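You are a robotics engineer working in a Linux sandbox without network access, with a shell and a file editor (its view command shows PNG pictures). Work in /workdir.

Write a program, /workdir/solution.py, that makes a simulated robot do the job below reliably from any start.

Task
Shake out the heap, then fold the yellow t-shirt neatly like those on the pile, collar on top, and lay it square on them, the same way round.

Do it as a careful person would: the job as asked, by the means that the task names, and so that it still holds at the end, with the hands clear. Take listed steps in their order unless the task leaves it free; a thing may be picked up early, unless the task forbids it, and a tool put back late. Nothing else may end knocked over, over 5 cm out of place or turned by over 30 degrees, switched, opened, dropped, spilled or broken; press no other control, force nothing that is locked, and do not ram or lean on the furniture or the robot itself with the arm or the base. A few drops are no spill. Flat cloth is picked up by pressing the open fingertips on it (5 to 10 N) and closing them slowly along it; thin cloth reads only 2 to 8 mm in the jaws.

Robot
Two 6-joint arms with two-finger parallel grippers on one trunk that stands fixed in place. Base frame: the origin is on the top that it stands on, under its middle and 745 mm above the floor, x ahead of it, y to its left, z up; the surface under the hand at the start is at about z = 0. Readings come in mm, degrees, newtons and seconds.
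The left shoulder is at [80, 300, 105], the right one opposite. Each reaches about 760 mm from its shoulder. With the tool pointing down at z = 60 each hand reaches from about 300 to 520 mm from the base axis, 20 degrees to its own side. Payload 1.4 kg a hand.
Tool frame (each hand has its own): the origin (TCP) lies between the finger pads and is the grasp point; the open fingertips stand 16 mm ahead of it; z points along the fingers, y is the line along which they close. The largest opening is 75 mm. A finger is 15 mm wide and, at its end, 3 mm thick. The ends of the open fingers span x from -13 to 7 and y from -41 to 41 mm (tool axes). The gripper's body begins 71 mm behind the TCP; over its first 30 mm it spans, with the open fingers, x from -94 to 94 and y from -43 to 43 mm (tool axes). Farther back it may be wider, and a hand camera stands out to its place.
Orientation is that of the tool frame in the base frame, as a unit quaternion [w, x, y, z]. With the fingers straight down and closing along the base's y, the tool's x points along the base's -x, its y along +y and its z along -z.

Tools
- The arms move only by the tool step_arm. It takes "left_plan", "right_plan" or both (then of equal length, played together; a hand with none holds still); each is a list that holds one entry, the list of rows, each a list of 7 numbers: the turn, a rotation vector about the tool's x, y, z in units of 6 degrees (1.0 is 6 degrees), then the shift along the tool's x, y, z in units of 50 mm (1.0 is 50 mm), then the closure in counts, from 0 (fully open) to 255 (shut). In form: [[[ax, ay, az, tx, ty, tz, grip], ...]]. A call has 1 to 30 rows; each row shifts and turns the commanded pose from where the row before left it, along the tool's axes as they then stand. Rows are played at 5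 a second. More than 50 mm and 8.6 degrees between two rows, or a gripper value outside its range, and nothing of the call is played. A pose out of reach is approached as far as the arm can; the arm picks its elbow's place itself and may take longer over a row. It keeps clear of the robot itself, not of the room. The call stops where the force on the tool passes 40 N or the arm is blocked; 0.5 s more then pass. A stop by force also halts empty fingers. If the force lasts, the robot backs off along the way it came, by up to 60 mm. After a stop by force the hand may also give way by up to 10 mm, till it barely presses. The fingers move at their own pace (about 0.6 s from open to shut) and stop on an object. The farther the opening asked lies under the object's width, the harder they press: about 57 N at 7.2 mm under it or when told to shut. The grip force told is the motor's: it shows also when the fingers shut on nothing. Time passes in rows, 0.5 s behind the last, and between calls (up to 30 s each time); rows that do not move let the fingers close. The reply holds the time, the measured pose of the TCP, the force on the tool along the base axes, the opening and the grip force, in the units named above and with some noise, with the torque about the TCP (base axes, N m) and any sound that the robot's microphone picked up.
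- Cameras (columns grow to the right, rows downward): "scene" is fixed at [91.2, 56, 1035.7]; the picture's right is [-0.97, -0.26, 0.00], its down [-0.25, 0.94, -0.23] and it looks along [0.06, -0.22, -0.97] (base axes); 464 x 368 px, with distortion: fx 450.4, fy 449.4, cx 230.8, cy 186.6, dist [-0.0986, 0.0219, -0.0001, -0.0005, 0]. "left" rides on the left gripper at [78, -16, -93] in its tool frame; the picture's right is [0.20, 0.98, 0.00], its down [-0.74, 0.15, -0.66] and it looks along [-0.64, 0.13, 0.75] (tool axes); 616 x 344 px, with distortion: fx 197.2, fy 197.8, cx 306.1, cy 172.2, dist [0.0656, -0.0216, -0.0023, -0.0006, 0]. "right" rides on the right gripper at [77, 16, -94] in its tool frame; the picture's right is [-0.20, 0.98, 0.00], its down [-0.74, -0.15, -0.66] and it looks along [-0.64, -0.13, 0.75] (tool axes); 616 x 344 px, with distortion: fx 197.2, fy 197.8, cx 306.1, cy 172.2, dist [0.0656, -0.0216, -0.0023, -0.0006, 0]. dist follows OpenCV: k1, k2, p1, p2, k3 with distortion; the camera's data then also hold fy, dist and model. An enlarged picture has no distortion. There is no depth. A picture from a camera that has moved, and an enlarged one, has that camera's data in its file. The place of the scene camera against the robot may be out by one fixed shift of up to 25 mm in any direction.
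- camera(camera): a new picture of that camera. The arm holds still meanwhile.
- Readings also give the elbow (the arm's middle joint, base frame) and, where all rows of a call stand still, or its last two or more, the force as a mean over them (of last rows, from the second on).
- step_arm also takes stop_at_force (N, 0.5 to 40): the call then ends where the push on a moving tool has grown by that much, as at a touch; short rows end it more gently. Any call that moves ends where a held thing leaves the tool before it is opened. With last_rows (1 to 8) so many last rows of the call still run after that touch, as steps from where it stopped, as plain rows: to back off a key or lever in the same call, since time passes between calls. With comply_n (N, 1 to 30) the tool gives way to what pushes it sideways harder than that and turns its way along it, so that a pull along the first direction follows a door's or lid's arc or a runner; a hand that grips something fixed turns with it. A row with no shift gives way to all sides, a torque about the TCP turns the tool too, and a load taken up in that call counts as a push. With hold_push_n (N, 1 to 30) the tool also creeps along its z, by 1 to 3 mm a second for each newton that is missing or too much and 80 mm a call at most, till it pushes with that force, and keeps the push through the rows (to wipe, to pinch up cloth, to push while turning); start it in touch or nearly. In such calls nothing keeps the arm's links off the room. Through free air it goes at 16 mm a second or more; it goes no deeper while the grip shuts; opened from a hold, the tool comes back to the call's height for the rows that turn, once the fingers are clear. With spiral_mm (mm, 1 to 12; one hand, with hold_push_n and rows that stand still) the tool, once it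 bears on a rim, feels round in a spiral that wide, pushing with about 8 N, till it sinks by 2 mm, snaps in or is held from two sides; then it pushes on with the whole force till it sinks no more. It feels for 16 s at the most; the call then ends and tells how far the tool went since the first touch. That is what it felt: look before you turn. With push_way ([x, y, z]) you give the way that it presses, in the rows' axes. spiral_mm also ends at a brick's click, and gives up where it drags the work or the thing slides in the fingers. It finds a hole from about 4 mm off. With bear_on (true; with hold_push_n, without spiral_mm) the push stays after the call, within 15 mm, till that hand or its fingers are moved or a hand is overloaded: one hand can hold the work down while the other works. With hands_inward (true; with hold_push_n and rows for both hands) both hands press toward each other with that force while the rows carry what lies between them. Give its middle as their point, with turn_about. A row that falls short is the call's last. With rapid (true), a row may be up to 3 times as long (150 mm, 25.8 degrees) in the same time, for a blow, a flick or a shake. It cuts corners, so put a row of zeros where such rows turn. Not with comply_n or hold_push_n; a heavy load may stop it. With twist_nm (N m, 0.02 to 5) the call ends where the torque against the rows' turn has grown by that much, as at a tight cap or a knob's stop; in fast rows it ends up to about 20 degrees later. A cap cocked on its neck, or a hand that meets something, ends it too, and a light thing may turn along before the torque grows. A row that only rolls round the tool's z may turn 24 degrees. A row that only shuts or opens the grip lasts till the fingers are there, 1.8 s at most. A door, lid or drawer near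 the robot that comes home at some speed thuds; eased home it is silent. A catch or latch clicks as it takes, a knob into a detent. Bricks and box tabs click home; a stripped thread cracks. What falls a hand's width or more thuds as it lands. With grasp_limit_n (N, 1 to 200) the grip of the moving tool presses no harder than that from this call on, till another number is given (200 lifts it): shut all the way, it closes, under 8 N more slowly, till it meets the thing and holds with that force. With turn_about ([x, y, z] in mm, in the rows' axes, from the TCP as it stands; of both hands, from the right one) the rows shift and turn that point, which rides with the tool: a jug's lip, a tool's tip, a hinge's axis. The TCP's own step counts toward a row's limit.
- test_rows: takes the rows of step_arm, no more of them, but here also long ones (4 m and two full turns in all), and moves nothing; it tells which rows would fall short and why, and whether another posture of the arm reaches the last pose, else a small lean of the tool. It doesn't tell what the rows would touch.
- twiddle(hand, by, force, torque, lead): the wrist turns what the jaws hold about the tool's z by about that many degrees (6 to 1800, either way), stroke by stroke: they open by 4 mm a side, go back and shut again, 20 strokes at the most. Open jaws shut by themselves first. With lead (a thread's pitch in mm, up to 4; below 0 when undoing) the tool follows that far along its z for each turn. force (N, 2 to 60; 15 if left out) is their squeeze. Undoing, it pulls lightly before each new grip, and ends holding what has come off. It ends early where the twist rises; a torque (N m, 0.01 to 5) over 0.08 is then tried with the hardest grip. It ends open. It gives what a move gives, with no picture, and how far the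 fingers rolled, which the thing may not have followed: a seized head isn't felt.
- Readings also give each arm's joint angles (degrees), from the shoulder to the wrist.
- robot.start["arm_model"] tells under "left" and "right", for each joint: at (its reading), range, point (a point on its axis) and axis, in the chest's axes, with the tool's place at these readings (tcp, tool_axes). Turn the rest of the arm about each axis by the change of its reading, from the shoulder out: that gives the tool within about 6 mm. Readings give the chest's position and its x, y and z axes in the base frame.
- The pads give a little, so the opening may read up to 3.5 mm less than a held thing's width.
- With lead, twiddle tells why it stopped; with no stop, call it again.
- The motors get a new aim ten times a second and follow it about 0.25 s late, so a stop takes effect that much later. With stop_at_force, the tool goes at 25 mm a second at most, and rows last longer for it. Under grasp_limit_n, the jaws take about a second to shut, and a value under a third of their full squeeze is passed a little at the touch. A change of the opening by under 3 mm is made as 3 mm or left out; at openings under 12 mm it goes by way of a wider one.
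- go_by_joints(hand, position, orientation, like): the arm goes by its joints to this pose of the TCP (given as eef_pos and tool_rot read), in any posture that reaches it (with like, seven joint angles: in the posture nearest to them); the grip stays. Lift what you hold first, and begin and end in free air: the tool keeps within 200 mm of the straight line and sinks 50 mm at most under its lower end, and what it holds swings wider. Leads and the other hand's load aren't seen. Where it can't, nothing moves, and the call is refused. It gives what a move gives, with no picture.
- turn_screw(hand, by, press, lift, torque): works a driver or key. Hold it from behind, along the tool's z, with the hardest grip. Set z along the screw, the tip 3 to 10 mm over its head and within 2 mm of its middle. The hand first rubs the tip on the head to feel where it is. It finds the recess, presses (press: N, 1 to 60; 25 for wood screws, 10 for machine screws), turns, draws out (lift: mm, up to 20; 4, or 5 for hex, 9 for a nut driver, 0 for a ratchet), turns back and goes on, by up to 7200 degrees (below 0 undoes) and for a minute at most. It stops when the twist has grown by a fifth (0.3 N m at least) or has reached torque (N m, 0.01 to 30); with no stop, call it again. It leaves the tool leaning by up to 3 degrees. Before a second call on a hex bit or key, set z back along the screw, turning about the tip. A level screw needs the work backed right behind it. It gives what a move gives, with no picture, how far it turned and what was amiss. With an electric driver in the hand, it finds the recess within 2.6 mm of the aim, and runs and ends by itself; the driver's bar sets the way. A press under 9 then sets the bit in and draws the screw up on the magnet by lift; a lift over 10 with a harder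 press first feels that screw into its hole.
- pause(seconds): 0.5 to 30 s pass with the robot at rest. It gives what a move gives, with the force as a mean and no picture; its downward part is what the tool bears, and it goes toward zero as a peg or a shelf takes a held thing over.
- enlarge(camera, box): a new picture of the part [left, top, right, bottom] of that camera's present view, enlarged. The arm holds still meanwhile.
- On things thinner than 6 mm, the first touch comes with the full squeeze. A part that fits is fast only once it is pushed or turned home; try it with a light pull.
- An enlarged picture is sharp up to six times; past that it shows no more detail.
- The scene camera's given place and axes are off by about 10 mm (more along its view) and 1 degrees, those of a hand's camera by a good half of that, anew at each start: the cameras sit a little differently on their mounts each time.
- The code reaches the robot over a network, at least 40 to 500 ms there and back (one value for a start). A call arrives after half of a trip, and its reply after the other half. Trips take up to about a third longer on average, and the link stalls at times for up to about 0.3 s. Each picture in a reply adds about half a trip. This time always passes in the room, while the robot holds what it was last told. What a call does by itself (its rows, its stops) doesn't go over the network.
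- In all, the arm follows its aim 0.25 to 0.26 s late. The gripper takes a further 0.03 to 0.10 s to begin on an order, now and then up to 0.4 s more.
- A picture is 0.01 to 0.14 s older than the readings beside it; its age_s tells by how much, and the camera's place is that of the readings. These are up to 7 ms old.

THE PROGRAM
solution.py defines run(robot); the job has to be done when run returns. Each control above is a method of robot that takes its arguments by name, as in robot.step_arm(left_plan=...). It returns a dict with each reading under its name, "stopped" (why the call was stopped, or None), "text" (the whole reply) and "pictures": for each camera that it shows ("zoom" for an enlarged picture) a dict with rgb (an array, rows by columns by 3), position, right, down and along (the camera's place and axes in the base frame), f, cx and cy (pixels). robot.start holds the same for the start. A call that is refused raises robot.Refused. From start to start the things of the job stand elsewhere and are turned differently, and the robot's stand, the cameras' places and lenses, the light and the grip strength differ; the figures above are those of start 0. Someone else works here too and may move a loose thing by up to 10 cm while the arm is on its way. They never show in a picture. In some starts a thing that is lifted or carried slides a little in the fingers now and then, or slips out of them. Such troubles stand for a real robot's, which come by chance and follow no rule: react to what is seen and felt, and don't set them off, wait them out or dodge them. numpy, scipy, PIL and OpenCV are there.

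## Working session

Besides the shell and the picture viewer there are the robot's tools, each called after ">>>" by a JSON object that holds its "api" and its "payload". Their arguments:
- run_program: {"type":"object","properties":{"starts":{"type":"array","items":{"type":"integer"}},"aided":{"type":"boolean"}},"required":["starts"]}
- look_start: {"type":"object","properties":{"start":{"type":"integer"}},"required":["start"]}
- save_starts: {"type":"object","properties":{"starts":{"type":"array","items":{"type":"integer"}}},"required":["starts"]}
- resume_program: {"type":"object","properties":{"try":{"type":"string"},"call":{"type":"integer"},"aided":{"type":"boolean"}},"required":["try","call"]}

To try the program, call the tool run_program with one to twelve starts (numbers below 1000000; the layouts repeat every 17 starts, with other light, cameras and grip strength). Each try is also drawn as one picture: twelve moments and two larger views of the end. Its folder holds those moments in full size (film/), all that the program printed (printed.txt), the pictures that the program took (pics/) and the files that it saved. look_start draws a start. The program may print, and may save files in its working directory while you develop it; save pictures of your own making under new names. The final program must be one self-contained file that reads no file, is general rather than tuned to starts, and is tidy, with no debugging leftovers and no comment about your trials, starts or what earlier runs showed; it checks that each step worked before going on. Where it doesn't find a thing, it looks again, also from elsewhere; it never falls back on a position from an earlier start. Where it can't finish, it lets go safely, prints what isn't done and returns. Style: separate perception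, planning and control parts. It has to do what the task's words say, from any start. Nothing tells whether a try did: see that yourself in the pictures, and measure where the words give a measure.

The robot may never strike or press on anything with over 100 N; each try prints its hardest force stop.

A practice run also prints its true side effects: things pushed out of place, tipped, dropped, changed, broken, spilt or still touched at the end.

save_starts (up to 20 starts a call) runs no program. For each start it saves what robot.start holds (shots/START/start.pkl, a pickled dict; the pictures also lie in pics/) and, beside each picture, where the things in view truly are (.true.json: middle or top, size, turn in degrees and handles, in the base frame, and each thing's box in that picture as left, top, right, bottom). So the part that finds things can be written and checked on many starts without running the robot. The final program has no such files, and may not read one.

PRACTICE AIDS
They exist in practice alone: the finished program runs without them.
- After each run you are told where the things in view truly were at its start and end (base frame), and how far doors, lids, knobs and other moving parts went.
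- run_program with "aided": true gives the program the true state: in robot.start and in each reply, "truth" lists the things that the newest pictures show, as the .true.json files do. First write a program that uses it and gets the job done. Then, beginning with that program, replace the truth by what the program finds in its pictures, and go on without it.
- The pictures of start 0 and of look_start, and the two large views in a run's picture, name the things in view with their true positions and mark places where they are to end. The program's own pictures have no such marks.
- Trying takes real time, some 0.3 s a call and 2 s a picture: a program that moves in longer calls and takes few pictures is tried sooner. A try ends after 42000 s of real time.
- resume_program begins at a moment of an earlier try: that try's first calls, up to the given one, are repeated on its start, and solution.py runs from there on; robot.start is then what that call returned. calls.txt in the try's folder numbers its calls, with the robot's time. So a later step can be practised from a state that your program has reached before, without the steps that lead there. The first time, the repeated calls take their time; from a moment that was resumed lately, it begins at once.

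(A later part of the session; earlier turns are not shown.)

```bash
cd /workdir; cat src/c_reach.py; cat src/e_arms.py; cat tmp/exp.py; ls -t tmp | head -12; cat tmp/ed.py
```

```text
from g_shirt import *
# =============================================================================
# Planning: the arms' reach and paths
# =============================================================================
# A pose is (x, y, z, spin, lean_x, lean_y): the tool points down, is spun about the
# vertical, and is then leant so that the fingers point towards (lean_x, lean_y).

UPPER_ARM, FOREARM, FOREARM_OFFSET, WRIST_LINK = 264.0, 245.0, 60.0, 74.0
TOOL_LENGTH, TOOL_OFFSET, FINGERTIP = 166.3, 44.0, 16.0
# Openings: fingers that are SHUT are not meant to hold anything, those at 0 are.
OPEN, SHUT, EMPTY_GAP = 75.0, -1.0, 0.4
SHOULDER_HEIGHT, SHOULDER_OFFSET = 105.0, 20.0
JOINT_LIMITS = np.array([[-140.0, -60.0, 0.0, -85.5, -78.0, -115.0], [140.0, 115.0, 170.0, 85.5, 78.0, 115.0]])
UP = np.array([0.0, 0.0, 1.0, 0.0, 0.0, 0.0])
LEAN_STEP = 6.0
LEANS = np.stack(np.meshgrid(*[np.arange(-120.0, 121.0, LEAN_STEP)] * 2, indexing="ij"), -1)


def foot(hand):
    return np.array([60.0, 300.0 * SIDE[hand]])


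def pose(xy, z, spin, tilt=0.0):
    """A pose whose fingers close along a level line, tilted about that line."""
    return np.array([xy[0], xy[1], z, spin, *(tilt * direction(spin))])


def tool_axes(poses):
    poses = np.asarray(poses, float)
    flat = poses.reshape(-1, 6)
    spin = np.radians(flat[:, 3])
    down = np.zeros((len(flat), 3, 3))
    down[:, 0, 0], down[:, 1, 0] = -np.cos(spin), -np.sin(spin)
    down[:, 0, 1], down[:, 1, 1] = -np.sin(spin), np.cos(spin)
    down[:, 2, 2] = -1.0
    lean = Rotation.from_rotvec(np.c_[flat[:, 5], -flat[:, 4], np.zeros(len(flat))], degrees=True)
    return (lean.as_matrix() @ down).reshape(poses.shape[:-1] + (3, 3))


def on_tips(poses):
    """The poses moved back so that the fingertips, not the TCP, are at their points."""
    poses = np.array(poses, float)
    axes = tool_axes(poses)
    poses[..., :3] -= FINGERTIP * axes[..., 2]
    poses[..., 2] += 5.5 * abs(axes[..., 2, 0])
    return poses


def tips_of(poses):
    return poses[..., :3] + FINGERTIP * tool_axes(poses)[..., 2]


def stroked(poses, shift, cant):
    """The poses with their fingertips shifted along the line of closing, and canted farther that way."""
    line, poses = direction(poses[..., 3] + 90).T, poses.copy()
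    poses[..., :2] += (shift - FINGERTIP * np.radians(cant)) * line
    poses[..., 4:] += cant * line
    return poses


def obliquity(skew):
    """How much longer a stroke has to be that is turned by that angle."""
    return 1 / np.maximum(abs(np.cos(np.radians(skew))), 0.75)


def pose_from_axes(position, axes, near_spin):
    lean = unit(axes[:2, 2]) * np.degrees(np.arccos(np.clip(-axes[2, 2], -1, 1)))
    down = Rotation.from_rotvec([-lean[1], lean[0], 0.0], degrees=True).as_matrix() @ axes
    return np.array([*position, near_spin + wrap(bearing(-down[:2, 0]) - near_spin), *lean])


def dot(a, b):
    return np.einsum("...i,...i", a, b)


def arm_plane(swing):
    """The level directions along and across the arm, and a function for the directions in its plane."""
    out = np.stack([np.cos(swing), np.sin(swing), np.zeros_like(swing)], -1)
    across = np.stack([-out[..., 1], out[..., 0], out[..., 2]], -1)
    return out, across, lambda angle: np.sin(angle)[..., None] * out + np.cos(angle)[..., None] * UP[:3]


def joint_angles(hand, tcp, axes):
    """Inverse kinematics: the six joint angles in radians, and the room left to full stretch and to the arm's axis."""
    x, y, z = axes[..., 0], axes[..., 1], axes[..., 2]
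    rel = tcp - TOOL_OFFSET * x - TOOL_LENGTH * z - [*foot(hand), SHOULDER_HEIGHT]
    swing = np.arctan2(rel[..., 1], rel[..., 0])
    out, across, ray = arm_plane(swing)
    pitch = np.arctan2(-z[..., 2], dot(z, out))
    radius = np.hypot(rel[..., 0], rel[..., 1])
    r, h = radius - SHOULDER_OFFSET - WRIST_LINK * np.cos(pitch), rel[..., 2] + WRIST_LINK * np.sin(pitch)
    span, fore = np.hypot(r, h), np.hypot(FOREARM, FOREARM_OFFSET)
    bend = np.arccos(np.clip((span**2 - UPPER_ARM**2 - fore**2) / (2 * UPPER_ARM * fore), -1, 1))
    shoulder = np.arctan2(r, h) - np.arctan2(fore * np.sin(bend), UPPER_ARM + fore * np.cos(bend))
    elbow = bend + np.arctan2(FOREARM_OFFSET, FOREARM)
    back = ray(pitch)
    angles = [swing, shoulder, elbow, pitch - shoulder - elbow + np.pi / 2, np.arcsin(np.clip(dot(z, across), -1, 1)),
              np.arctan2(dot(y, back), -dot(x, back))]
    return np.stack(angles, -1), np.minimum((UPPER_ARM + fore - 5 - span) / 2, (radius - 70) / 4)


def linkage(hand, angles):
    """Forward kinematics: the TCP, the tool's axes, and the centres of balls that cover the arm."""
    swing, shoulder, elbow, nod, yaw, roll = np.moveaxis(angles, -1, 0)
    out, across, ray = arm_plane(swing)
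    base = np.array([*foot(hand), SHOULDER_HEIGHT])
    joint = base + SHOULDER_OFFSET * out + UPPER_ARM * ray(shoulder)
    along, ahead, back = ray(shoulder + elbow), ray(shoulder + elbow + nod), ray(shoulder + elbow + nod - np.pi / 2)
    bar = joint + FOREARM_OFFSET * ray(shoulder + elbow - np.pi / 2)
    wrist = bar + FOREARM * along + WRIST_LINK * ahead
    yaw, roll = yaw[..., None], roll[..., None]
    z, aside = np.cos(yaw) * ahead + np.sin(yaw) * across, np.cos(yaw) * across - np.sin(yaw) * ahead
    x, y = np.sin(roll) * aside - np.cos(roll) * back, np.cos(roll) * aside + np.sin(roll) * back
    tcp = wrist + TOOL_OFFSET * x + TOOL_LENGTH * z
    balls = [joint, bar + 54 * along, bar + 140 * along, bar + FOREARM * along, wrist + 65 * back, wrist,
             tcp - TOOL_OFFSET * x - 100 * z, tcp + 78 * x - 16 * SIDE[hand] * y - 93 * z, tcp - 20 * x - 45 * z,
             (base + joint) / 2]
    return tcp, np.stack([x, y, z], -1), np.stack(balls, -2)


def offset_tool(hand, tcp, axes, offsets):
    """Where the tool is when each joint is turned on by its offset."""
    angles = joint_angles(hand, tcp, axes)[0]
    moved, turned_axes, _ = linkage(hand, angles + offsets)
    return tcp + moved - linkage(hand, angles)[0], turned_axes


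BALL_RADII = np.array([57.0, 50.0, 42.0, 48.0, 44.0, 40.0, 58.0, 30.0, 38.0, 48.0])
ARM_GAP = 22.0
HAND_BALLS, HAND_RADII, CAMERA_BALL = slice(6, 9), np.array([60.0, 30.0, 55.0]), 7


def resample(path, ticks):
    return np.stack([np.interp(ticks, np.arange(len(path)), column) for column in path.T], 1)


class Cell:
    """The space that the arms keep to: off the wall ahead, the mast, and the wall and shelf at the sides."""
    FRONT, BACK, FLANK = 630.0, -170.0, 425.0
    EAVES, HEADROOM = 188.0, np.array([400.0, 377.0, 370.0, 364.0, 356.0, 356.0, 340.0, 372.0, 360.0, 400.0])

    def __init__(self):
        self.open_side, self.pile = 0.0, None
        self.offsets = {hand: np.zeros(6) for hand in SIDE}

    def clearance(self, hand, balls):
        x, y, z = balls[..., 0], balls[..., 1], balls[..., 2]
        aside = np.where(y * self.open_side > 0, 0.0, abs(y)) + BALL_RADII
        room = np.minimum.reduce([
            self.FRONT - x - BALL_RADII, x - BALL_RADII - self.BACK, self.FLANK - aside,
            np.maximum(self.EAVES - aside, self.HEADROOM - z), np.hypot(x, y) - BALL_RADII - 35.0, z - BALL_RADII + 8.0])
        if self.pile:
            beside = np.maximum(abs(self.pile.local(balls[..., :2]) - FOLDED_MIDDLE) - FOLDED_SIZE / 2, 0)
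            room = np.minimum(room, np.hypot(np.linalg.norm(beside, axis=-1), np.maximum(z - PILE_TOP, 0)) - BALL_RADII + 4.0)
        grip = balls[..., HAND_BALLS, :]
        x, y, z = grip[..., 0], grip[..., 1], grip[..., 2]
        base = np.array([*foot(hand), 105.0])
        upper = balls[..., :1, :] - base
        share = np.clip(((grip - base) * upper).sum(-1) / (upper**2).sum(-1), 0, 1)
        beyond_plate = np.maximum(abs(np.stack([x, abs(y), z], -1) - [60.0, 300.0, 0.0]) - [36.0, 100.0, 20.0], 0)
        own = np.minimum.reduce([
            np.linalg.norm(grip - base - share[..., None] * upper, axis=-1) - 72.0,
            np.hypot(np.hypot(x - 60.0, abs(y) - 300.0), np.maximum(z - 105.0, 0)) - 76.0,
            np.linalg.norm(beyond_plate, axis=-1) - 38.0,
            np.hypot(np.maximum(np.hypot(x, y) - 55.0, 0), np.maximum(z - 30.0, 0)) - 35.0]) - HAND_RADII
        return np.minimum(room.min(-1), own.min(-1))

    def strain(self, hand, poses, other=None):
        """0 where a pose is comfortable, 1 at the edge of what is allowed, and more beyond it."""
        angles, room = joint_angles(hand, poses[..., :3], tool_axes(poses))
        motors = np.degrees(angles - self.offsets[hand])
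        room = np.minimum(room, np.minimum(motors - JOINT_LIMITS[0], JOINT_LIMITS[1] - motors).min(-1))
        balls = linkage(hand, angles)[2]
        gap = self.clearance(hand, balls)
        if other is not None:
            centres, radii = other
            square = ((balls**2).sum(-1)[..., None] + (centres**2).sum(-1)[..., None, :]
                      - 2 * balls @ np.swapaxes(centres, -1, -2))
            between = np.sqrt(np.maximum(square, 0)) - BALL_RADII[:, None] - radii
            gap = np.minimum(gap, between.min((-1, -2)) - ARM_GAP)
        return np.maximum(np.maximum(1 - room / 5.0, 1 - gap / 10.0), 0.0)

    @staticmethod
    def obstacle(hand, poses):
        return linkage(hand, joint_angles(hand, poses[..., :3], tool_axes(poses))[0])[2], BALL_RADII

    def choices(self, hand, tip, spin, slack=(0, 0), cants=(0.0,), lean=(0.0, 0.0), stroke=(0.0, 0.0)):
        """Poses with the fingertips at a point that can also make a stroke along the line of closing.

        Gives pairs of poses, before and after that, and their costs, cheapest first. A cant raises one of the fingers.
        """
        heading = bearing(tip[:2] - foot(hand))
        spins, tilt, cant = np.reshape(np.meshgrid(spin + np.arange(min(slack), max(slack) + 1, 9), range(-52, 49, 4), cants), (3, -1))
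        leans = tilt * direction(spins) + cant * direction(spins + 90)
        poses = on_tips(np.c_[np.tile(tip, (len(spins), 1)), spins, leans.T])
        pairs = np.stack([poses, stroked(poses, stroke[0] * obliquity(spins - spin)[:, None], stroke[1]) - 4 * UP], 1)
        strain = self.strain(hand, pairs).max(1)
        cost = (4 * strain**2 + 1.5 * np.minimum(self.strain(hand, pairs[:, 1] + 70 * UP), 1) + ((spins - spin) / 27)**2
                + ((poses[:, 4:] - lean)**2).sum(1) / 40**2 + ((spins - heading) / 110)**2)
        order = [k for k in np.argsort(cost) if strain[k] < 0.85 and abs(spins[k] - heading) < 160]
        return pairs[order], cost[order]

    def gaps(self, lefts, rights):
        """The gap between the arms for each pose of the left hand with each pose of the right one."""
        others = self.obstacle("right", rights)[0].reshape(-1, 3)
        return np.array([(cdist(balls, others).reshape(len(balls), len(rights), -1) - BALL_RADII[:, None, None] - BALL_RADII)
                         .min((0, 2)) for balls in self.obstacle("left", lefts)[0]])

    def matches(self, choices, now):
        """Ways to pick one pose for each hand with the arms clear of each other, as (cost, poses), cheapest first."""
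        both = {hand: choices.get(hand, (np.tile(now[hand], (1, 2, 1)), np.zeros(1))) for hand in SIDE}
        (lefts, left_cost), (rights, right_cost) = both.values()
        if not len(lefts) or not len(rights):
            return []
        gap = np.minimum(*(self.gaps(lefts[:, k], rights[:, k]) for k in (0, 1)))
        cost = np.where(gap > ARM_GAP + 3, left_cost[:, None] + right_cost + np.maximum(2.5 - gap / 20, 0), np.inf)
        best = zip(*np.unravel_index(np.argsort(cost, axis=None)[:40], cost.shape))
        return [(cost[i, j], {hand: both[hand][0][k, 0] for hand, k in zip(SIDE, (i, j)) if hand in choices})
                for i, j in best if np.isfinite(cost[i, j])]

    def lean_path(self, hand, path, firm, other):
        """Leans the tool along a path as little as is needed; `firm` marks poses to be kept as they are."""
        if self.strain(hand, path, other).max() < 0.7:
            return path
        shape = LEANS.shape[:2]
        effort = (LEANS**2).sum(-1) / 900.0
        steps = [(i, j) for i in (-1, 0, 1) for j in (-1, 0, 1)]
        pinned = np.flatnonzero(firm)
        total, trace = np.zeros(shape), []
        for k, p in enumerate(path):
            trial = np.broadcast_to(p, shape + (6,)).copy()
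            trial[..., 4:] += LEANS
            usable = abs(LEANS).max(-1) <= LEAN_STEP * abs(pinned - k).min()
            usable &= (np.linalg.norm(trial[..., 4:], axis=-1) < 112) & (trial[..., 4:] @ unit(p[:2] - foot(hand)) > -45)
            usable |= effort == 0
            strain = self.strain(hand, trial[usable], (other[0][k], other[1]))
            cost = np.full(shape, 1e9)
            cost[usable] = effort[usable] + 10 * strain**2 + 300 * np.maximum(strain - 0.8, 0)
            padded = np.pad(total, 1, constant_values=1e12)
            options = np.stack([padded[1 + i:1 + i + shape[0], 1 + j:1 + j + shape[1]] + 1.0 * (i * i + j * j)
                                for i, j in steps])
            trace.append(options.argmin(0))
            total = cost + options.min(0)
        node, leans = np.unravel_index(total.argmin(), shape), []
        for came in trace[::-1]:
            leans.append(LEANS[node])
            node = tuple(np.add(node, steps[came[node]]))
        rough, smooth = path.copy(), path.copy()
        rough[:, 4:] += leans[::-1]
        smooth[:, 4:] += ndimage.gaussian_filter1d(np.array(leans[::-1]), 1.2, axis=0, mode="nearest")
        fine = (self.strain(hand, smooth, other) < np.maximum(self.strain(hand, rough, other), 0.8)) & ~firm
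        return np.where(fine[:, None], smooth, rough)

    def worst_strain(self, now, paths):
        """The highest strain on the paths, not counting a strain that they start with and ease."""
        worst = 0.0
        for hand, path in paths.items():
            strain = self.strain(hand, path, self.obstacle(OTHER[hand], paths.get(OTHER[hand], now[OTHER[hand]])))
            eased = np.flatnonzero(strain <= 0.9)
            worst = max(worst, strain[eased[0] if len(eased) else -1:].max(), 2 * (strain.max() - max(strain[0], 0.5)))
        return worst

    def plan(self, now, keys, firm_keys=(), step=16.0):
        """Fine paths through each moving hand's key poses, where the keys lie on them, and their worst strain."""
        keys = {hand: np.vstack([now[hand], *way]) for hand, way in keys.items()}
        counts = np.ceil(np.maximum(spacing(keys, step, step / 2), 1e-3))
        marks = np.r_[0, np.cumsum(counts)].astype(int)
        ticks = np.arange(marks[-1] + 1)
        firm = np.isin(ticks, [0, *marks[1:][list(firm_keys)]])
        paths = {hand: np.tile(now[hand], (len(ticks), 1)) for hand in SIDE}
        for hand, way in keys.items():
            paths[hand] = resample(way, np.interp(ticks, marks, np.arange(len(marks))))
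        order = sorted(keys, key=lambda hand: SIDE[hand] * self.open_side)
        for hand in order:
            other = paths[OTHER[hand]]
            first_of_two = len(order) == 2 and hand == order[0]
            obstacle = (other[:, None, :3], np.array([55.0])) if first_of_two else self.obstacle(OTHER[hand], other)
            paths[hand] = self.lean_path(hand, paths[hand], firm, obstacle)
        if len(order) == 2 and self.worst_strain(now, paths) > 1.0:
            for hand in order:
                paths[hand] = self.lean_path(hand, paths[hand], firm, self.obstacle(OTHER[hand], paths[OTHER[hand]]))
        paths = {hand: paths[hand] for hand in keys}
        return paths, marks, self.worst_strain(now, paths)

    def caution(self, now, paths):
        """For each step of the paths, 0 where the arms are far apart, rising to 1 where they pass closely."""
        left, right = (self.obstacle(hand, paths.get(hand, now[hand][None]))[0] for hand in SIDE)
        gap = (np.linalg.norm(left[:, :, None] - right[:, None], axis=-1) - BALL_RADII[:, None] - BALL_RADII).min((1, 2))
        return np.interp(np.minimum(gap[1:], gap[:-1]), [ARM_GAP + 10, ARM_GAP + 45], [1, 0])

    def rows(self, now, keys, firm_keys, pace, turn_pace):
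        """Clear paths with one pose a row, or None. `pace` is in mm a row: one value, or one for each key."""
        for step in (16.0, 7.0):
            paths, marks, strain = self.plan(now, keys, firm_keys, step)
            if strain <= 1.0:
                break
        else:
            return None
        least = self.caution(now, paths) * spacing(paths, 32.0, 10.0)
        for slowing in (1.0, 0.6, 0.35):
            ticks = [0.0]
            for first, last, speed in zip(marks, marks[1:], np.broadcast_to(pace, len(marks) - 1)):
                part = {hand: path[first:last + 1] for hand, path in paths.items()}
                length = np.r_[0, np.cumsum(np.maximum(spacing(part, speed, turn_pace), least[first:last]) + 1e-9)] / slowing
                ticks += list(first + np.interp(np.linspace(0, length[-1], max(int(length[-1] + 0.95), 1) + 1)[1:],
                                                length, np.arange(len(length))))
            coarse = {hand: resample(path, ticks) for hand, path in paths.items()}
            between = {hand: resample(path, np.arange(0, len(path) - 0.9, 0.25)) for hand, path in coarse.items()}
            if self.worst_strain(now, between) <= 1.1:
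                return coarse
        return paths

    def hop(self, now, targets, height, detour):
        """Paths up, across and down; a detour bends them towards the table's middle, or if below 0 round the arm's foot."""
        keys = {}
        for hand, target in targets.items():
            first, last = (p + max(height - p[2], 0.0) * UP for p in (now[hand], target))
            middle = (first + last) / 2
            via = [420.0, 130.0 * SIDE[hand]] if detour > 0 else foot(hand) + 330 * unit(middle[:2] - foot(hand))
            middle[:2] += abs(detour) * (via - middle[:2])
            keys[hand] = [first, middle, last, target]
        fresh = [k for k in range(4) if k == 3 or (detour or k != 1) and any(
            abs(way[k] - (way[3] if k else now[hand])).max() > 1 for hand, way in keys.items())]
        return self.rows(now, {hand: [way[k] for k in fresh] for hand, way in keys.items()}, [-1], 85.0, 20.0)

    def route(self, now, targets, height):
        """Legs that bring empty hands to their targets, together or one after the other, or None."""
        for share, detour in ((1.0, 0.0), (0.7, 0.0), (1.0, 1.0), (0.7, 0.7), (1.0, -1.0), (0.0, 0.0), (0.0, 0.7)):
            paths = self.hop(now, targets, share * height, detour)
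            if paths is not None:
                return [paths]
        for hand in targets if len(targets) == 2 else ():
            first = self.route(now, {hand: targets[hand]}, height)
            second = first and self.route({**now, hand: targets[hand]}, {OTHER[hand]: targets[OTHER[hand]]}, height)
            if second:
                return first + second
        return None


def spacing(paths, pace, turn_pace):
    """How many rows each step of these simultaneous paths takes."""
    steps = np.array([np.diff(path, axis=0) for path in paths.values()])
    return np.maximum(np.linalg.norm(steps[..., :3], axis=-1) / pace,
                      np.linalg.norm(steps[..., 3:], axis=-1) / turn_pace).max(0)
from c_reach import *
# =============================================================================
# Control: the arms
# =============================================================================


class Arms:
    """Keeps the commanded poses of both hands and plays planned paths."""

    def __init__(self, robot):
        self.robot = robot
        self.cell = Cell()
        self.reading = robot.start
        self.aim = {hand: self.read(hand) for hand in SIDE}
        self.now = {hand: self.true_pose(hand, self.aim[hand], 0.0) for hand in SIDE}
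        self.opening = {hand: OPEN for hand in SIDE}
        self.way_back, self.adrift = {}, set(SIDE)

    def read(self, hand):
        """The TCP and the tool's axes as the motors tell them."""
        return (np.array(self.reading[hand + "_eef_pos"]),
                Rotation.from_quat(self.reading[hand + "_tool_rot"], scalar_first=True).as_matrix())

    def true_pose(self, hand, tool, near_spin):
        return pose_from_axes(*offset_tool(hand, *tool, self.cell.offsets[hand]), near_spin)

    def measured(self, hand):
        return self.true_pose(hand, self.read(hand), self.now[hand][3])

    def set_offsets(self, offsets):
        self.cell.offsets = offsets
        self.now = {hand: self.true_pose(hand, self.aim[hand], self.now[hand][3]) for hand in SIDE}

    def gap(self, hand):
        return self.reading[hand + "_finger_gap"]

    def holds(self, hand):
        return self.opening[hand] == 0 and self.gap(hand) >= EMPTY_GAP

    def force(self, hand):
        return np.array(self.reading[hand + "_contact_force"])

    def move(self, keys, pace=70.0, firm=(), opening=None, turn_pace=20.0, **options):
        """Moves the hands through their key poses, `pace` mm a row."""
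        paths = self.cell.rows(self.now, keys, firm, pace, turn_pace)
        if paths is None:
            raise NoWay(f"no clear path for the {' and '.join(keys)} hand")
        self.play(paths, opening, **options)

    def play(self, paths, opening=None, **options):
        """Plays paths that begin at the present poses; `opening` gives a hand one opening, or one a row."""
        count = len(next(iter(paths.values()))) - 1
        gaps = {hand: np.broadcast_to((opening or {}).get(hand, self.opening[hand]), count) for hand in paths}
        done, restarts, holding = 0, 0, list(filter(self.holds, paths))
        while done < count:
            part = {hand: np.vstack([self.now[hand], path[done + 1:done + 25]]) for hand, path in paths.items()}
            played, trouble = self.send(part, {hand: gaps[hand][done:done + 24] for hand in paths}, options)
            done += played
            self.way_back = {hand: np.vstack([self.now[hand], path[max(done - 1, 0)::-1]]) for hand, path in paths.items()}
            if any(self.opening[hand] == 0 and not self.holds(hand) for hand in holding):
                raise Slipped("the shirt slipped from the fingers")
            if trouble and "left the tool" in trouble and restarts < 5:
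                restarts += 1
            elif trouble and "stop_at_force" in options:
                return
            elif trouble and "out of reach" in trouble and restarts < 5:
                restarts, done = restarts + 1, done + 1
            elif trouble:
                if "blocked" in trouble:
                    self.send({hand: path[:3] for hand, path in self.way_back.items()},
                              {hand: np.full(2, self.opening[hand]) for hand in paths}, {})
                raise (Bumped if "force" in trouble or "blocked" in trouble else Setback)(trouble)

    def send(self, paths, gaps, options):
        """One call of step_arm: gives the number of rows that were played in full, and what cut it short."""
        cuts = np.ceil(spacing(paths, 140.0, 18.0) * 0.8 + 1e-6)
        for path in paths.values():
            turns = Rotation.from_matrix(tool_axes(path))
            cuts = np.maximum.reduce([cuts, np.ceil(np.degrees((turns[:-1].inv() * turns[1:]).magnitude()) / 23.5),
                                      np.ceil(np.linalg.norm(np.diff(path[:, :3], axis=0), axis=1) / 140.0)])
        cuts = cuts[np.cumsum(cuts) <= 30]
        ticks = np.interp(np.arange(cuts.sum() + 1), np.r_[0, np.cumsum(cuts)], np.arange(len(cuts) + 1))
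        rows, aims = {}, {}
        for hand, path in paths.items():
            path = resample(path, ticks)
            points, axes = offset_tool(hand, path[:, :3], tool_axes(path), -self.cell.offsets[hand])
            points[0], axes[0] = self.aim[hand]
            aims[hand], turns = list(zip(points, axes)), Rotation.from_matrix(axes)
            rows[hand] = np.c_[(turns[:-1].inv() * turns[1:]).as_rotvec(degrees=True) / 6.0,
                               turns[:-1].inv().apply(np.diff(points, axis=0)) / 50.0,
                               np.round(255 * (1 - np.clip(gaps[hand][ticks[:-1].astype(int)] / OPEN, 0, 1)))]
        every = np.vstack(list(rows.values()))
        if np.linalg.norm(every[:, :3], axis=1).max() > 1.42 or np.linalg.norm(every[:, 3:6], axis=1).max() > 0.99:
            options = dict(options, rapid=True)
        self.reading = self.robot.step_arm(**{hand + "_plan": [part.tolist()] for hand, part in rows.items()}, **options)
        short = "; ".join(line for line in self.reading["text"].splitlines() if "out of reach" in line)
        trouble = self.reading["stopped"] or short
        row = re.search(r"row (\d+)", trouble)
        last = min(int(row.group(1)), len(ticks) - 1) if row else len(ticks) - 1
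        played = int(ticks[last - bool(trouble)])
        for hand, path in paths.items():
            self.aim[hand], self.now[hand] = aims[hand][last], resample(path, [ticks[last]])[0]
            self.opening[hand] = float(gaps[hand][min(played, len(cuts) - 1)])
        for hand in SIDE:
            if self.reading["stopped"] or hand + " hand" in short:
                self.aim[hand], self.now[hand] = self.read(hand), self.measured(hand)
                self.adrift.add(hand)
        return played, trouble

    def follow(self, legs, opening):
        """Plays paths through free air, where an aim that is only roughly known can be put right."""
        for paths in legs:
            self.play(paths, opening)
        for hand in sorted(self.adrift.intersection(set().union(*legs))):
            self.settle(hand)

    def grip(self, opening, **options):
        self.play({hand: np.tile(self.now[hand], (2, 1)) for hand in opening}, opening, **options)

    def settle(self, hand):
        """Sets the robot's aim to the one kept here. Rows are relative, so the two part at a stop and while the hand pushes."""
        tcp, axes = self.aim[hand]
        try:
            self.reading = self.robot.go_by_joints(
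                hand=hand, position=tcp.tolist(), orientation=Rotation.from_matrix(axes).as_quat(scalar_first=True).tolist(),
                like=self.reading[hand + "_joint angles"])
            self.adrift.discard(hand)
        except self.robot.Refused as refusal:
            self.robot.note('refused', refusal)  # DEV
            self.aim[hand] = (self.read(hand)[0], axes)
            self.now[hand] = self.true_pose(hand, self.aim[hand], self.now[hand][3])
            self.adrift.add(hand)
# exp.py START 'kwargs' [extra source file]
import sys
s=int(sys.argv[1]); call={258:313,254:296,246:300,243:280}[s]; side=1 if s%17 in (3,4,6,7,9,10,14,16) else -1
extra=open(sys.argv[3]).read() if len(sys.argv)>3 else ''
open('/workdir/solution.py','w').write(f"import sys; sys.path.insert(0,'/workdir/src')\nfrom t1exp import *\n{extra}\ndef run(robot):\n    experiment(robot,'046_start{s}',{call},{side},{sys.argv[2]})\n")
print('046_start%d'%s,call)
a.png
tuck.txt
w3.py
w2.pkl
w2.py
__pycache__
exp.py
w1.pkl
w1.py
sol_046_dev.py
src046
d0.txt
def sub(f,a,b):
    f='/workdir/src/'+f+'.py'; s=open(f).read(); assert s.count(a)==1,(f,a,s.count(a)); open(f,'w').write(s.replace(a,b))
def part(f,a,b,new):
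    f='/workdir/src/'+f+'.py'; s=open(f).read(); i=s.index(a); j=s.index(b,i) if b else len(s); open(f,'w').write(s[:i]+new+s[j:])
```

```bash
cd /workdir; cat tmp/tuck.txt; cat tmp/w3.py; cat tmp/p7.py; cat tmp/drybuilt.py; cat src/dev.py
```

```text
def poke(J,top,look,hand,side,u,deep,z,tilt,opening,flat=False):
    P=J.pile; L=P.local(top.outline)*[1,side]
    edge=L[abs(L[:,0]-u)<35,1].max(); print('edge',side,edge)
    spin=P.heading-90*side; lean=tilt*direction(spin)
    if flat: spin=P.heading
    path=on_tips([[*P.place([u,side*v]),h,spin,*lean] for v,h in ((edge+25,z-13),(edge+12,z-11),(edge,z-7),(92,z-3),((92+deep)/2,z-1),(deep,z),(deep,z),(deep+15,z+1),(105,z+1),(edge+25,z+5))])
    print('strain',J.cell.strain(hand,path))
    J.cell.pile=None
    J.handler.hover({hand:path[0]},{hand:opening},170.)
    J.arms.play({hand:np.linspace(J.arms.now[hand],path[0],4)})
    err=tips_of(path[0])-tips_of(J.arms.measured(hand)); print('err',err); path[:,2]+=err[2]
    J.arms.play({hand:path[:7]}); t=tips_of(J.arms.measured(hand)); print('in',P.local(t[:2]),t[2],J.arms.force(hand))
    cv2.imwrite(f'in{hand}{int(flat)}.jpg',J.station.picture(hand)['rgb'][...,::-1])
    J.arms.play({hand:path[6:]})
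    J.station.rise([hand],100.); return look('tucked')
def tuck(J,top,look):
    top=poke(J,top,look,'right',-1,380.,60,57,45,45.)
    top=poke(J,top,look,'left',1,370.,72,58,20,45.)
    top=poke(J,top,look,'right',-1,385.,62,57,30,SHUT,True)
# w3.py dir... : tops of experiments
from lm import *
from t1exp import frame_of
ims=[]
for d in sys.argv[1:]:
    d=glob.glob(f'/workdir/runs/{d}_start*')[0]
    for f,_,lines,_ in stream(d+'/maps.pkl'):
        if f[8:-4] not in ('top','tucked'): continue
        t=load(d+'/'+f); F=frame_of(lines[1],PILED); sc=1.5
        U,W=np.meshgrid(np.arange(470,170,-1/sc),np.arange(135,-135,-1/sc),indexing='ij'); P=(F.place(np.stack([U,W],-1))-MAP_ORIGIN).astype(np.float32)
        im=cv2.remap(t.rgb[...,::-1].copy(),P[...,1],P[...,0],cv2.INTER_CUBIC); cv2.rectangle(im,(int(40.5*sc),int(33*sc)),(int(229.5*sc),int(262*sc)),(0,0,255),1); cv2.putText(im,d[14:17]+f[7:-4],(3,13),0,.5,(0,0,0),1); ims.append(im)
cv2.imwrite('a.png',np.hstack(ims))
# p7.py RUNS : tops of resumed tries in the pile's frame
from lm import *
sc=1.3; ims=[]
def frame_of(line,shape):
    a,b=shape-shape.mean(0),line-line.mean(0); ang=np.degrees(np.arctan2((a[:,0]*b[:,1]-a[:,1]*b[:,0]).sum(),(a*b).sum())); return Frame(line.mean(0),ang,shape.mean(0))
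for run in sys.argv[1].split(','):
  for d in sorted(glob.glob(f'/workdir/runs/{run}_start*'),key=lambda r:(side_of(int(r.split('start')[-1])),int(r.split('start')[-1]))):
    s=int(d.split('start')[-1])
    try: Tp=[m for m in stream(d+'/maps.pkl') if m[0][8:-4]=='top']
    except FileNotFoundError: continue
    for f,_,lines,truth in Tp:
        F=frame_of(lines[1],PILED); t=load(d+'/'+f); U,W=np.meshgrid(np.arange(475,170,-1/sc),np.arange(135,-135,-1/sc),indexing='ij')
        P=(F.place(np.stack([U,W],-1))-MAP_ORIGIN).astype(np.float32); im=cv2.remap(t.rgb[...,::-1].copy(),P[...,1],P[...,0],cv2.INTER_CUBIC)
        px=lambda q:(int((135-q[1])*sc),int((475-q[0])*sc)); cv2.rectangle(im,px((438,94.5)),px((209,-94.5)),(0,0,255),1)
        o=F.local(lines[0]); lo,hi=o.min(0),o.max(0)
        cv2.putText(im,f'{run} {s} {"LR"[side_of(s)<0]} {hi[0]-lo[0]:.0f}x{hi[1]-lo[1]:.0f}',(3,13),0,.5,(0,0,0),1); ims.append(im)
        print(run,s,'LR'[side_of(s)<0],'fold %3.0f collar %3.0f right %3.0f left %3.0f'%(209-lo[0],hi[0]-438,-lo[1]-94.5,hi[1]-94.5),'size',(hi-lo).round())
n=min(len(ims),6 if len(ims)>10 else 5)
while len(ims)%n: ims.append(ims[0]*0)
cv2.imwrite('a.png',np.vstack([np.hstack(ims[i:i+n]) for i in range(0,len(ims),n)]))
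# drybuilt.py FILE starts : dry run of a merged (dev or tidy) build with made-up looks
import sys,os,time,importlib.util,inspect
sys.path[:0]=['/workdir/tmp','/workdir/src']
import fake,dev,lm
sp=importlib.util.spec_from_file_location('sol',sys.argv[1]);m=importlib.util.module_from_spec(sp);sp.loader.exec_module(m)
for k in ('j_job','f_station'): sys.modules[k]=m
tidy=not hasattr(m,'run_job')
if tidy:
    init=m.Job.__init__
    def hook(J,robot):
        init(J,robot); dev.dry(J)
        for k,name in dict(hang_by_tips='cuff',hang_by_hem='hem',hang_by_flank='flank',fold_sides='side').items():
            def wrap(f=getattr(J,k),name=name):
                def g(*a): robot.name=name; return f(*a)
                return g
            setattr(J,k,wrap())
    m.Job.__init__=hook; run=dev.guarded(m.run)
else: m.dry=dev.dry; run=m.run
for n in map(int,sys.argv[2:]):
    d=f'/workdir/tmp/f_start{n}';os.system('rm -rf '+d);os.makedirs(d);os.chdir(d);f=fake.Fake(n);t=time.time()
    so=sys.stdout;sys.stdout=open('out.txt','w');run(f);sys.stdout.close();sys.stdout=so
    L=open('log.txt').read(); print(n,'sim',f.r['time_s'],'cpu',round(time.time()-t,1),open('out.txt').read().strip(),[l.strip()[:110] for l in L.strip().split('\n') if 'File "' in l or 'Error' in l or 'etback' in l])
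import os,time,json,pickle,sys,traceback
import numpy as np
np.set_printoptions(precision=1,suppress=True,linewidth=220)
def start_no():
    import re
    return int(re.search(r'start(\d+)',os.getcwd()).group(1))
class Log:
    """wraps robot: logs every call to log.txt"""
    def __init__(s,robot):
        s._r=robot; s.start=robot.start; s.Refused=robot.Refused; s.t0=time.time(); s.n=0; s.f=open('log.txt','w'); s.truth=robot.start.get('truth'); s.recs=open('recs.pkl','wb')
    def note(s,*a):
        print('#',*a,file=s.f,flush=True)
    def keep(s,*a):
        with open('keep.pkl','ab') as f: pickle.dump((s.n,)+a,f)
    def show(s,name,rgb,marks=(),lines=()):
        import cv2
        name=name or s.name
        im=np.ascontiguousarray(rgb[120:,420:1380][::-1,::-1,::-1]); cv2.imwrite(f'map_{s.n:03d}_{name}.png',im)
        with open('maps.pkl','ab') as f: pickle.dump((f'map_{s.n:03d}_{name}.png',marks,lines,s.truth),f)
    probing=False; name='x'; stage='0'
    def trace(s): s.note(traceback.format_exc())
    def job(s,J):
        import b_sight
        s.scene_probe=lambda name: s.show('p'+s.stage,b_sight.TableMap([J.station.scene()]).rgb); dry(J)
    def things(s): return things(s)
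    def close_ups(s,J,name='above'):
        import cv2,j_job as j
        c=J.pile.place(j.FOLDED_MIDDLE); h=J.pile_hand
        try:
            v=J.station.view_from_above(h,c,125.); s.keep('view',name,vars(v))
            cv2.imwrite(f'probe_6_{name}.jpg',v.rgb[...,::-1]); name=='above' and J.station.stand_clear(h)
        except j.Setback: pass
    def probe(s,name,hands,scene=False):
        if not s.probing or s.stage=='1': return
        import cv2
        for h in hands:
            im=s.camera(camera=h)['pictures'][h]['rgb']; cv2.imwrite(f'probe_{s.stage}_{name}_{h}.jpg',im[...,::-1])
        if scene: s.scene_probe(name)
    def __getattr__(s,name):
        fn=getattr(s._r,name)
        def call(**kw):
            r=fn(**kw); s.n+=1
            o=f"{s.n} {name} real={time.time()-s.t0:.0f} t={r.get('time_s')} "+' '.join(f'{k}={len(v[0]) if k.endswith("plan") else v}' for k,v in kw.items())
            for h in ('left','right'):
                if h+'_plan' in kw and h+'_eef_pos' in r:
                    o+=f" | {h[0]} {np.round(r[h+'_eef_pos'],1).tolist()} F={np.round(r[h+'_contact_force']).astype(int).tolist()} gap={r[h+'_finger_gap']}"
            if r.get('stopped'): o+=' STOP '+r['stopped'][:90]
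            ex=[l for l in r['text'].split('\n') if not l.startswith(('left_','right_','left joints','right joints','hardest','stops so','chest','time_s','taken','stopped')) and 'times' not in l]
            if ex: o+=' TEXT '+'; '.join(ex)
            if r.get('truth') and r.get('pictures'):
                s.truth=r['truth']
                for t in r['truth']:
                    if 'yellow' in t['name']: o+=f" TRUE own={np.array(t['own_corners']).astype(int).tolist()} neck={np.array(t['neck']).astype(int).tolist()} open={t['lies_open']} top={t['top_z']}"
            print(o,file=s.f,flush=True)
            pickle.dump((s.n,name,kw,{k:v for k,v in r.items() if k!='pictures'}),s.recs); s.recs.flush()
            return r
        return call
    def shirt(s):
        return [t for t in s.truth if 'yellow' in t['name']][0]
def guarded(fn):
    def run(robot):
        r=Log(robot)
        try: fn(r)
        except Exception: r.note(traceback.format_exc())
        print(' '*2500)
    return run
def stream(f):
    f=open(f,'rb'); o=[]
    while True:
        try:o.append(pickle.load(f))
        except EOFError: return o
def dry(J):
    """in a dry run, the looks give a made-up shirt near the expected place"""
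    if 'tmp' not in os.getcwd(): return
    sys.path.insert(0,'/workdir/tmp'); import lm,j_job as j
    rng=np.random.default_rng(start_no()); g=lm.side_of(start_no())
    t=[t for t in J.station.robot.start['truth'] if 'pink' in t['name']] or [dict(centre=[55,583],yaw=-104)]; home=j.Frame(np.array(t[0]['centre'][:2]),t[0]['yaw']+90,j.FOLDED_MIDDLE)
    flips=[0]
    def jog(F,k=1): return j.Frame(F.place([200,0])+rng.normal(0,8*k,2),F.heading+rng.normal(0,2.5*k),[200,0])
    def locate(points,guess,*a):
        name=J.station.robot.name; J.shape=points; flips[0]+=name=='flank'
        J.station.park(); J.frame=jog(guess,.2 if a else 1); J.cloth=lm.synth(j.pattern() if name=='flank' else j.pattern(end=295) if points is j.SKIRT else points if np.ptp(points[:,0])<350 else j.pattern([k for k in (1,-1) if (points[:,1]*k).max()<120]),J.frame,name=='hem' and (g>0)^(flips[0]%2==1)); J.station.robot.note('located',name); J.fit=.95; return .95
    def see_top(place):
        abs(place[1])<380 and J.station.stand_clear(J.pile_hand); (abs(place[1])>380 or start_no()%2) and J.station.view_from_above(J.pile_hand,place); return lm.synth(j.FOLDED,jog(J.pile,.3) if J.pile else home,True)
    J.station.robot.scene_probe=lambda n:0; j.match=lambda c,p,guess,*a:(jog(guess,.4),.9); j.find_skirt=lambda c,f:f
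    J.locate=locate; J.see_top=see_top; j.Cloth.has_left=lambda *a:False; j.Calibration.add_survey=lambda *a:0
    import f_station; j.patch_in=f_station.patch_in=lambda v,*a:(2e4*(v.position[1]*g>0),home.place(j.FOLDED_MIDDLE))
def things(robot):
    return [(t['name'][7:10],*t['centre'][:2],t.get('yaw',t.get('top_z'))) for t in robot.truth or []]
```

```bash
cd /workdir/tmp; python w3.py 049 050; ls ../runs | tail -5; cat ../runs/050_start258/printed.txt | head -40; cat ../runs/049_start258/printed.txt | head -30
```

```text
046_start258
047_start258
048_start258
049_start258
050_start258
{'after': <function tuck at 0x7ff050c3fc40>, 'holds': ((142, 9, 9), (142, 9, 18), (142, 18, 18))}
span 142.0
gaps [5.2, 3.3] rows 32
pinched tips z 2.0 span 125.0 apart 56.0 h i A B N [[-143, 9, 15], [-147, -47, 13], [-55, 5, 20], [-105, -37, 3], [-147, -28, 0]]
top margins [-11.8  12.3   7.7  19.1] apart 171 h i A B N [[399, 74], [413, -97], [333, 15], [406, 4], [435, 21]] [('t-s', 403.0, 138.0, 90.0), ('pin', 401.0, 131.0, -78.0), ('gre', 411.0, 144.0, -81.0), ('oar', 404.0, 138.0, -79.0)]
edge -1 108.52012105040397
strain [0.  0.  0.  0.  0.  0.3 0.3 0.  0.  0. ]
err [ 1.1  0.6 -0.6]
in [378.9 -59.7] 62.34537792164619 [-3.5 -1.4 -1.3]
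tucked margins [-10.8   8.    7.3  19.1] apart 154 h i A B N [[399, 74], [413, -80], [333, 15], [406, 3], [435, 22]] [('t-s', 403.0, 139.0, 90.0), ('pin', 401.0, 131.0, -78.0), ('gre', 411.0, 144.0, -81.0), ('oar', 404.0, 138.0, -79.0)]
edge 1 117.4009021724388
strain [0. 0. 0. 0. 0. 0. 0. 0. 0. 0.]
err [1.2 0.5 0.2]
in [370.5  72.2] 60.31157494062826 [-2.1  1.1 -0.6]
tucked margins [-11.4   8.4   7.5   7.9] apart 142 h i A B N [[400, 62], [413, -80], [332, 14], [405, -2], [435, 16]] [('t-s', 403.0, 135.0, 95.0), ('pin', 401.0, 131.0, -78.0), ('gre', 411.0, 144.0, -81.0), ('oar', 404.0, 138.0, -79.0)]
edge -1 104.61444037949384
strain [3.8 4.1 4.4 4.8 5.3 5.7 5.7 5.3 4.7 4.4]
err [  0.6  -1.  -30.2]
Traceback (most recent call last):
  File "/workdir/src/t1exp.py", line 62, in experiment
    if 'after' in E: E['after'](J,top,look)
                     ~~~~~~~~~~^^^^^^^^^^^^
  File "solution.py", line 21, in tuck
    top=poke(J,top,look,'right',-1,385.,62,57,30,SHUT,True)
  File "solution.py", line 14, in poke
    J.arms.play({hand:path[:7]}); t=tips_of(J.arms.measured(hand)); print('in',P.local(t[:2]),t[2],J.arms.force(hand))
    ~~~~~~~~~~~^^^^^^^^^^^^^^^^^
  File "/workdir/src/t1exp.py", line 53, in played
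    return play(paths,*a,**k)
  File "/workdir/src/e_arms.py", line 72, in play
    raise (Bumped if "force" in trouble or "blocked" in trouble else Setback)(trouble)
a_head.Setback: right hand out of reach, approached as far as the arm can: row 1 (row 1: the arm can't take that pose from this posture; short by 62.0 mm and 5.0 degrees)

{'after': <function tuck at 0x7f8e8f63bb00>}
span 124.0
gaps [5.9, 6.7] rows 34
pinched tips z 4.0 span 110.0 apart 48.0 h i A B N [[-143, 13, 11], [-154, -33, 11], [-58, 9, 18], [-109, -27, 1], [-150, -15, -2]]
top margins [  0.2   6.1 -18.7  -1.3] apart 126 h i A B N [[410, 64], [408, -62], [318, 2], [390, -18], [411, -19]] [('t-s', 392.0, 125.0, 95.0), ('pin', 401.0, 131.0, -78.0), ('gre', 411.0, 144.0, -81.0), ('oar', 404.0, 138.0, -79.0)]
edge -103.22759441970143
strain [0. 0. 0. 0. 0. 0. 0. 0. 0. 0.]
err [ 1.4 -2.2 -2.3]
in [371.6 -73.1] 56.49722610268873 [2.6 1.5 1. ]
tucked margins [  0.    1.8 -17.9  -1.3] apart 127 h i A B N [[410, 64], [410, -63], [318, 2], [390, -17], [412, -18]] [('t-s', 392.0, 125.0, 93.0), ('pin', 401.0, 131.0, -78.0), ('gre', 411.0, 144.0, -81.0), ('oar', 404.0, 138.0, -79.0)]
```

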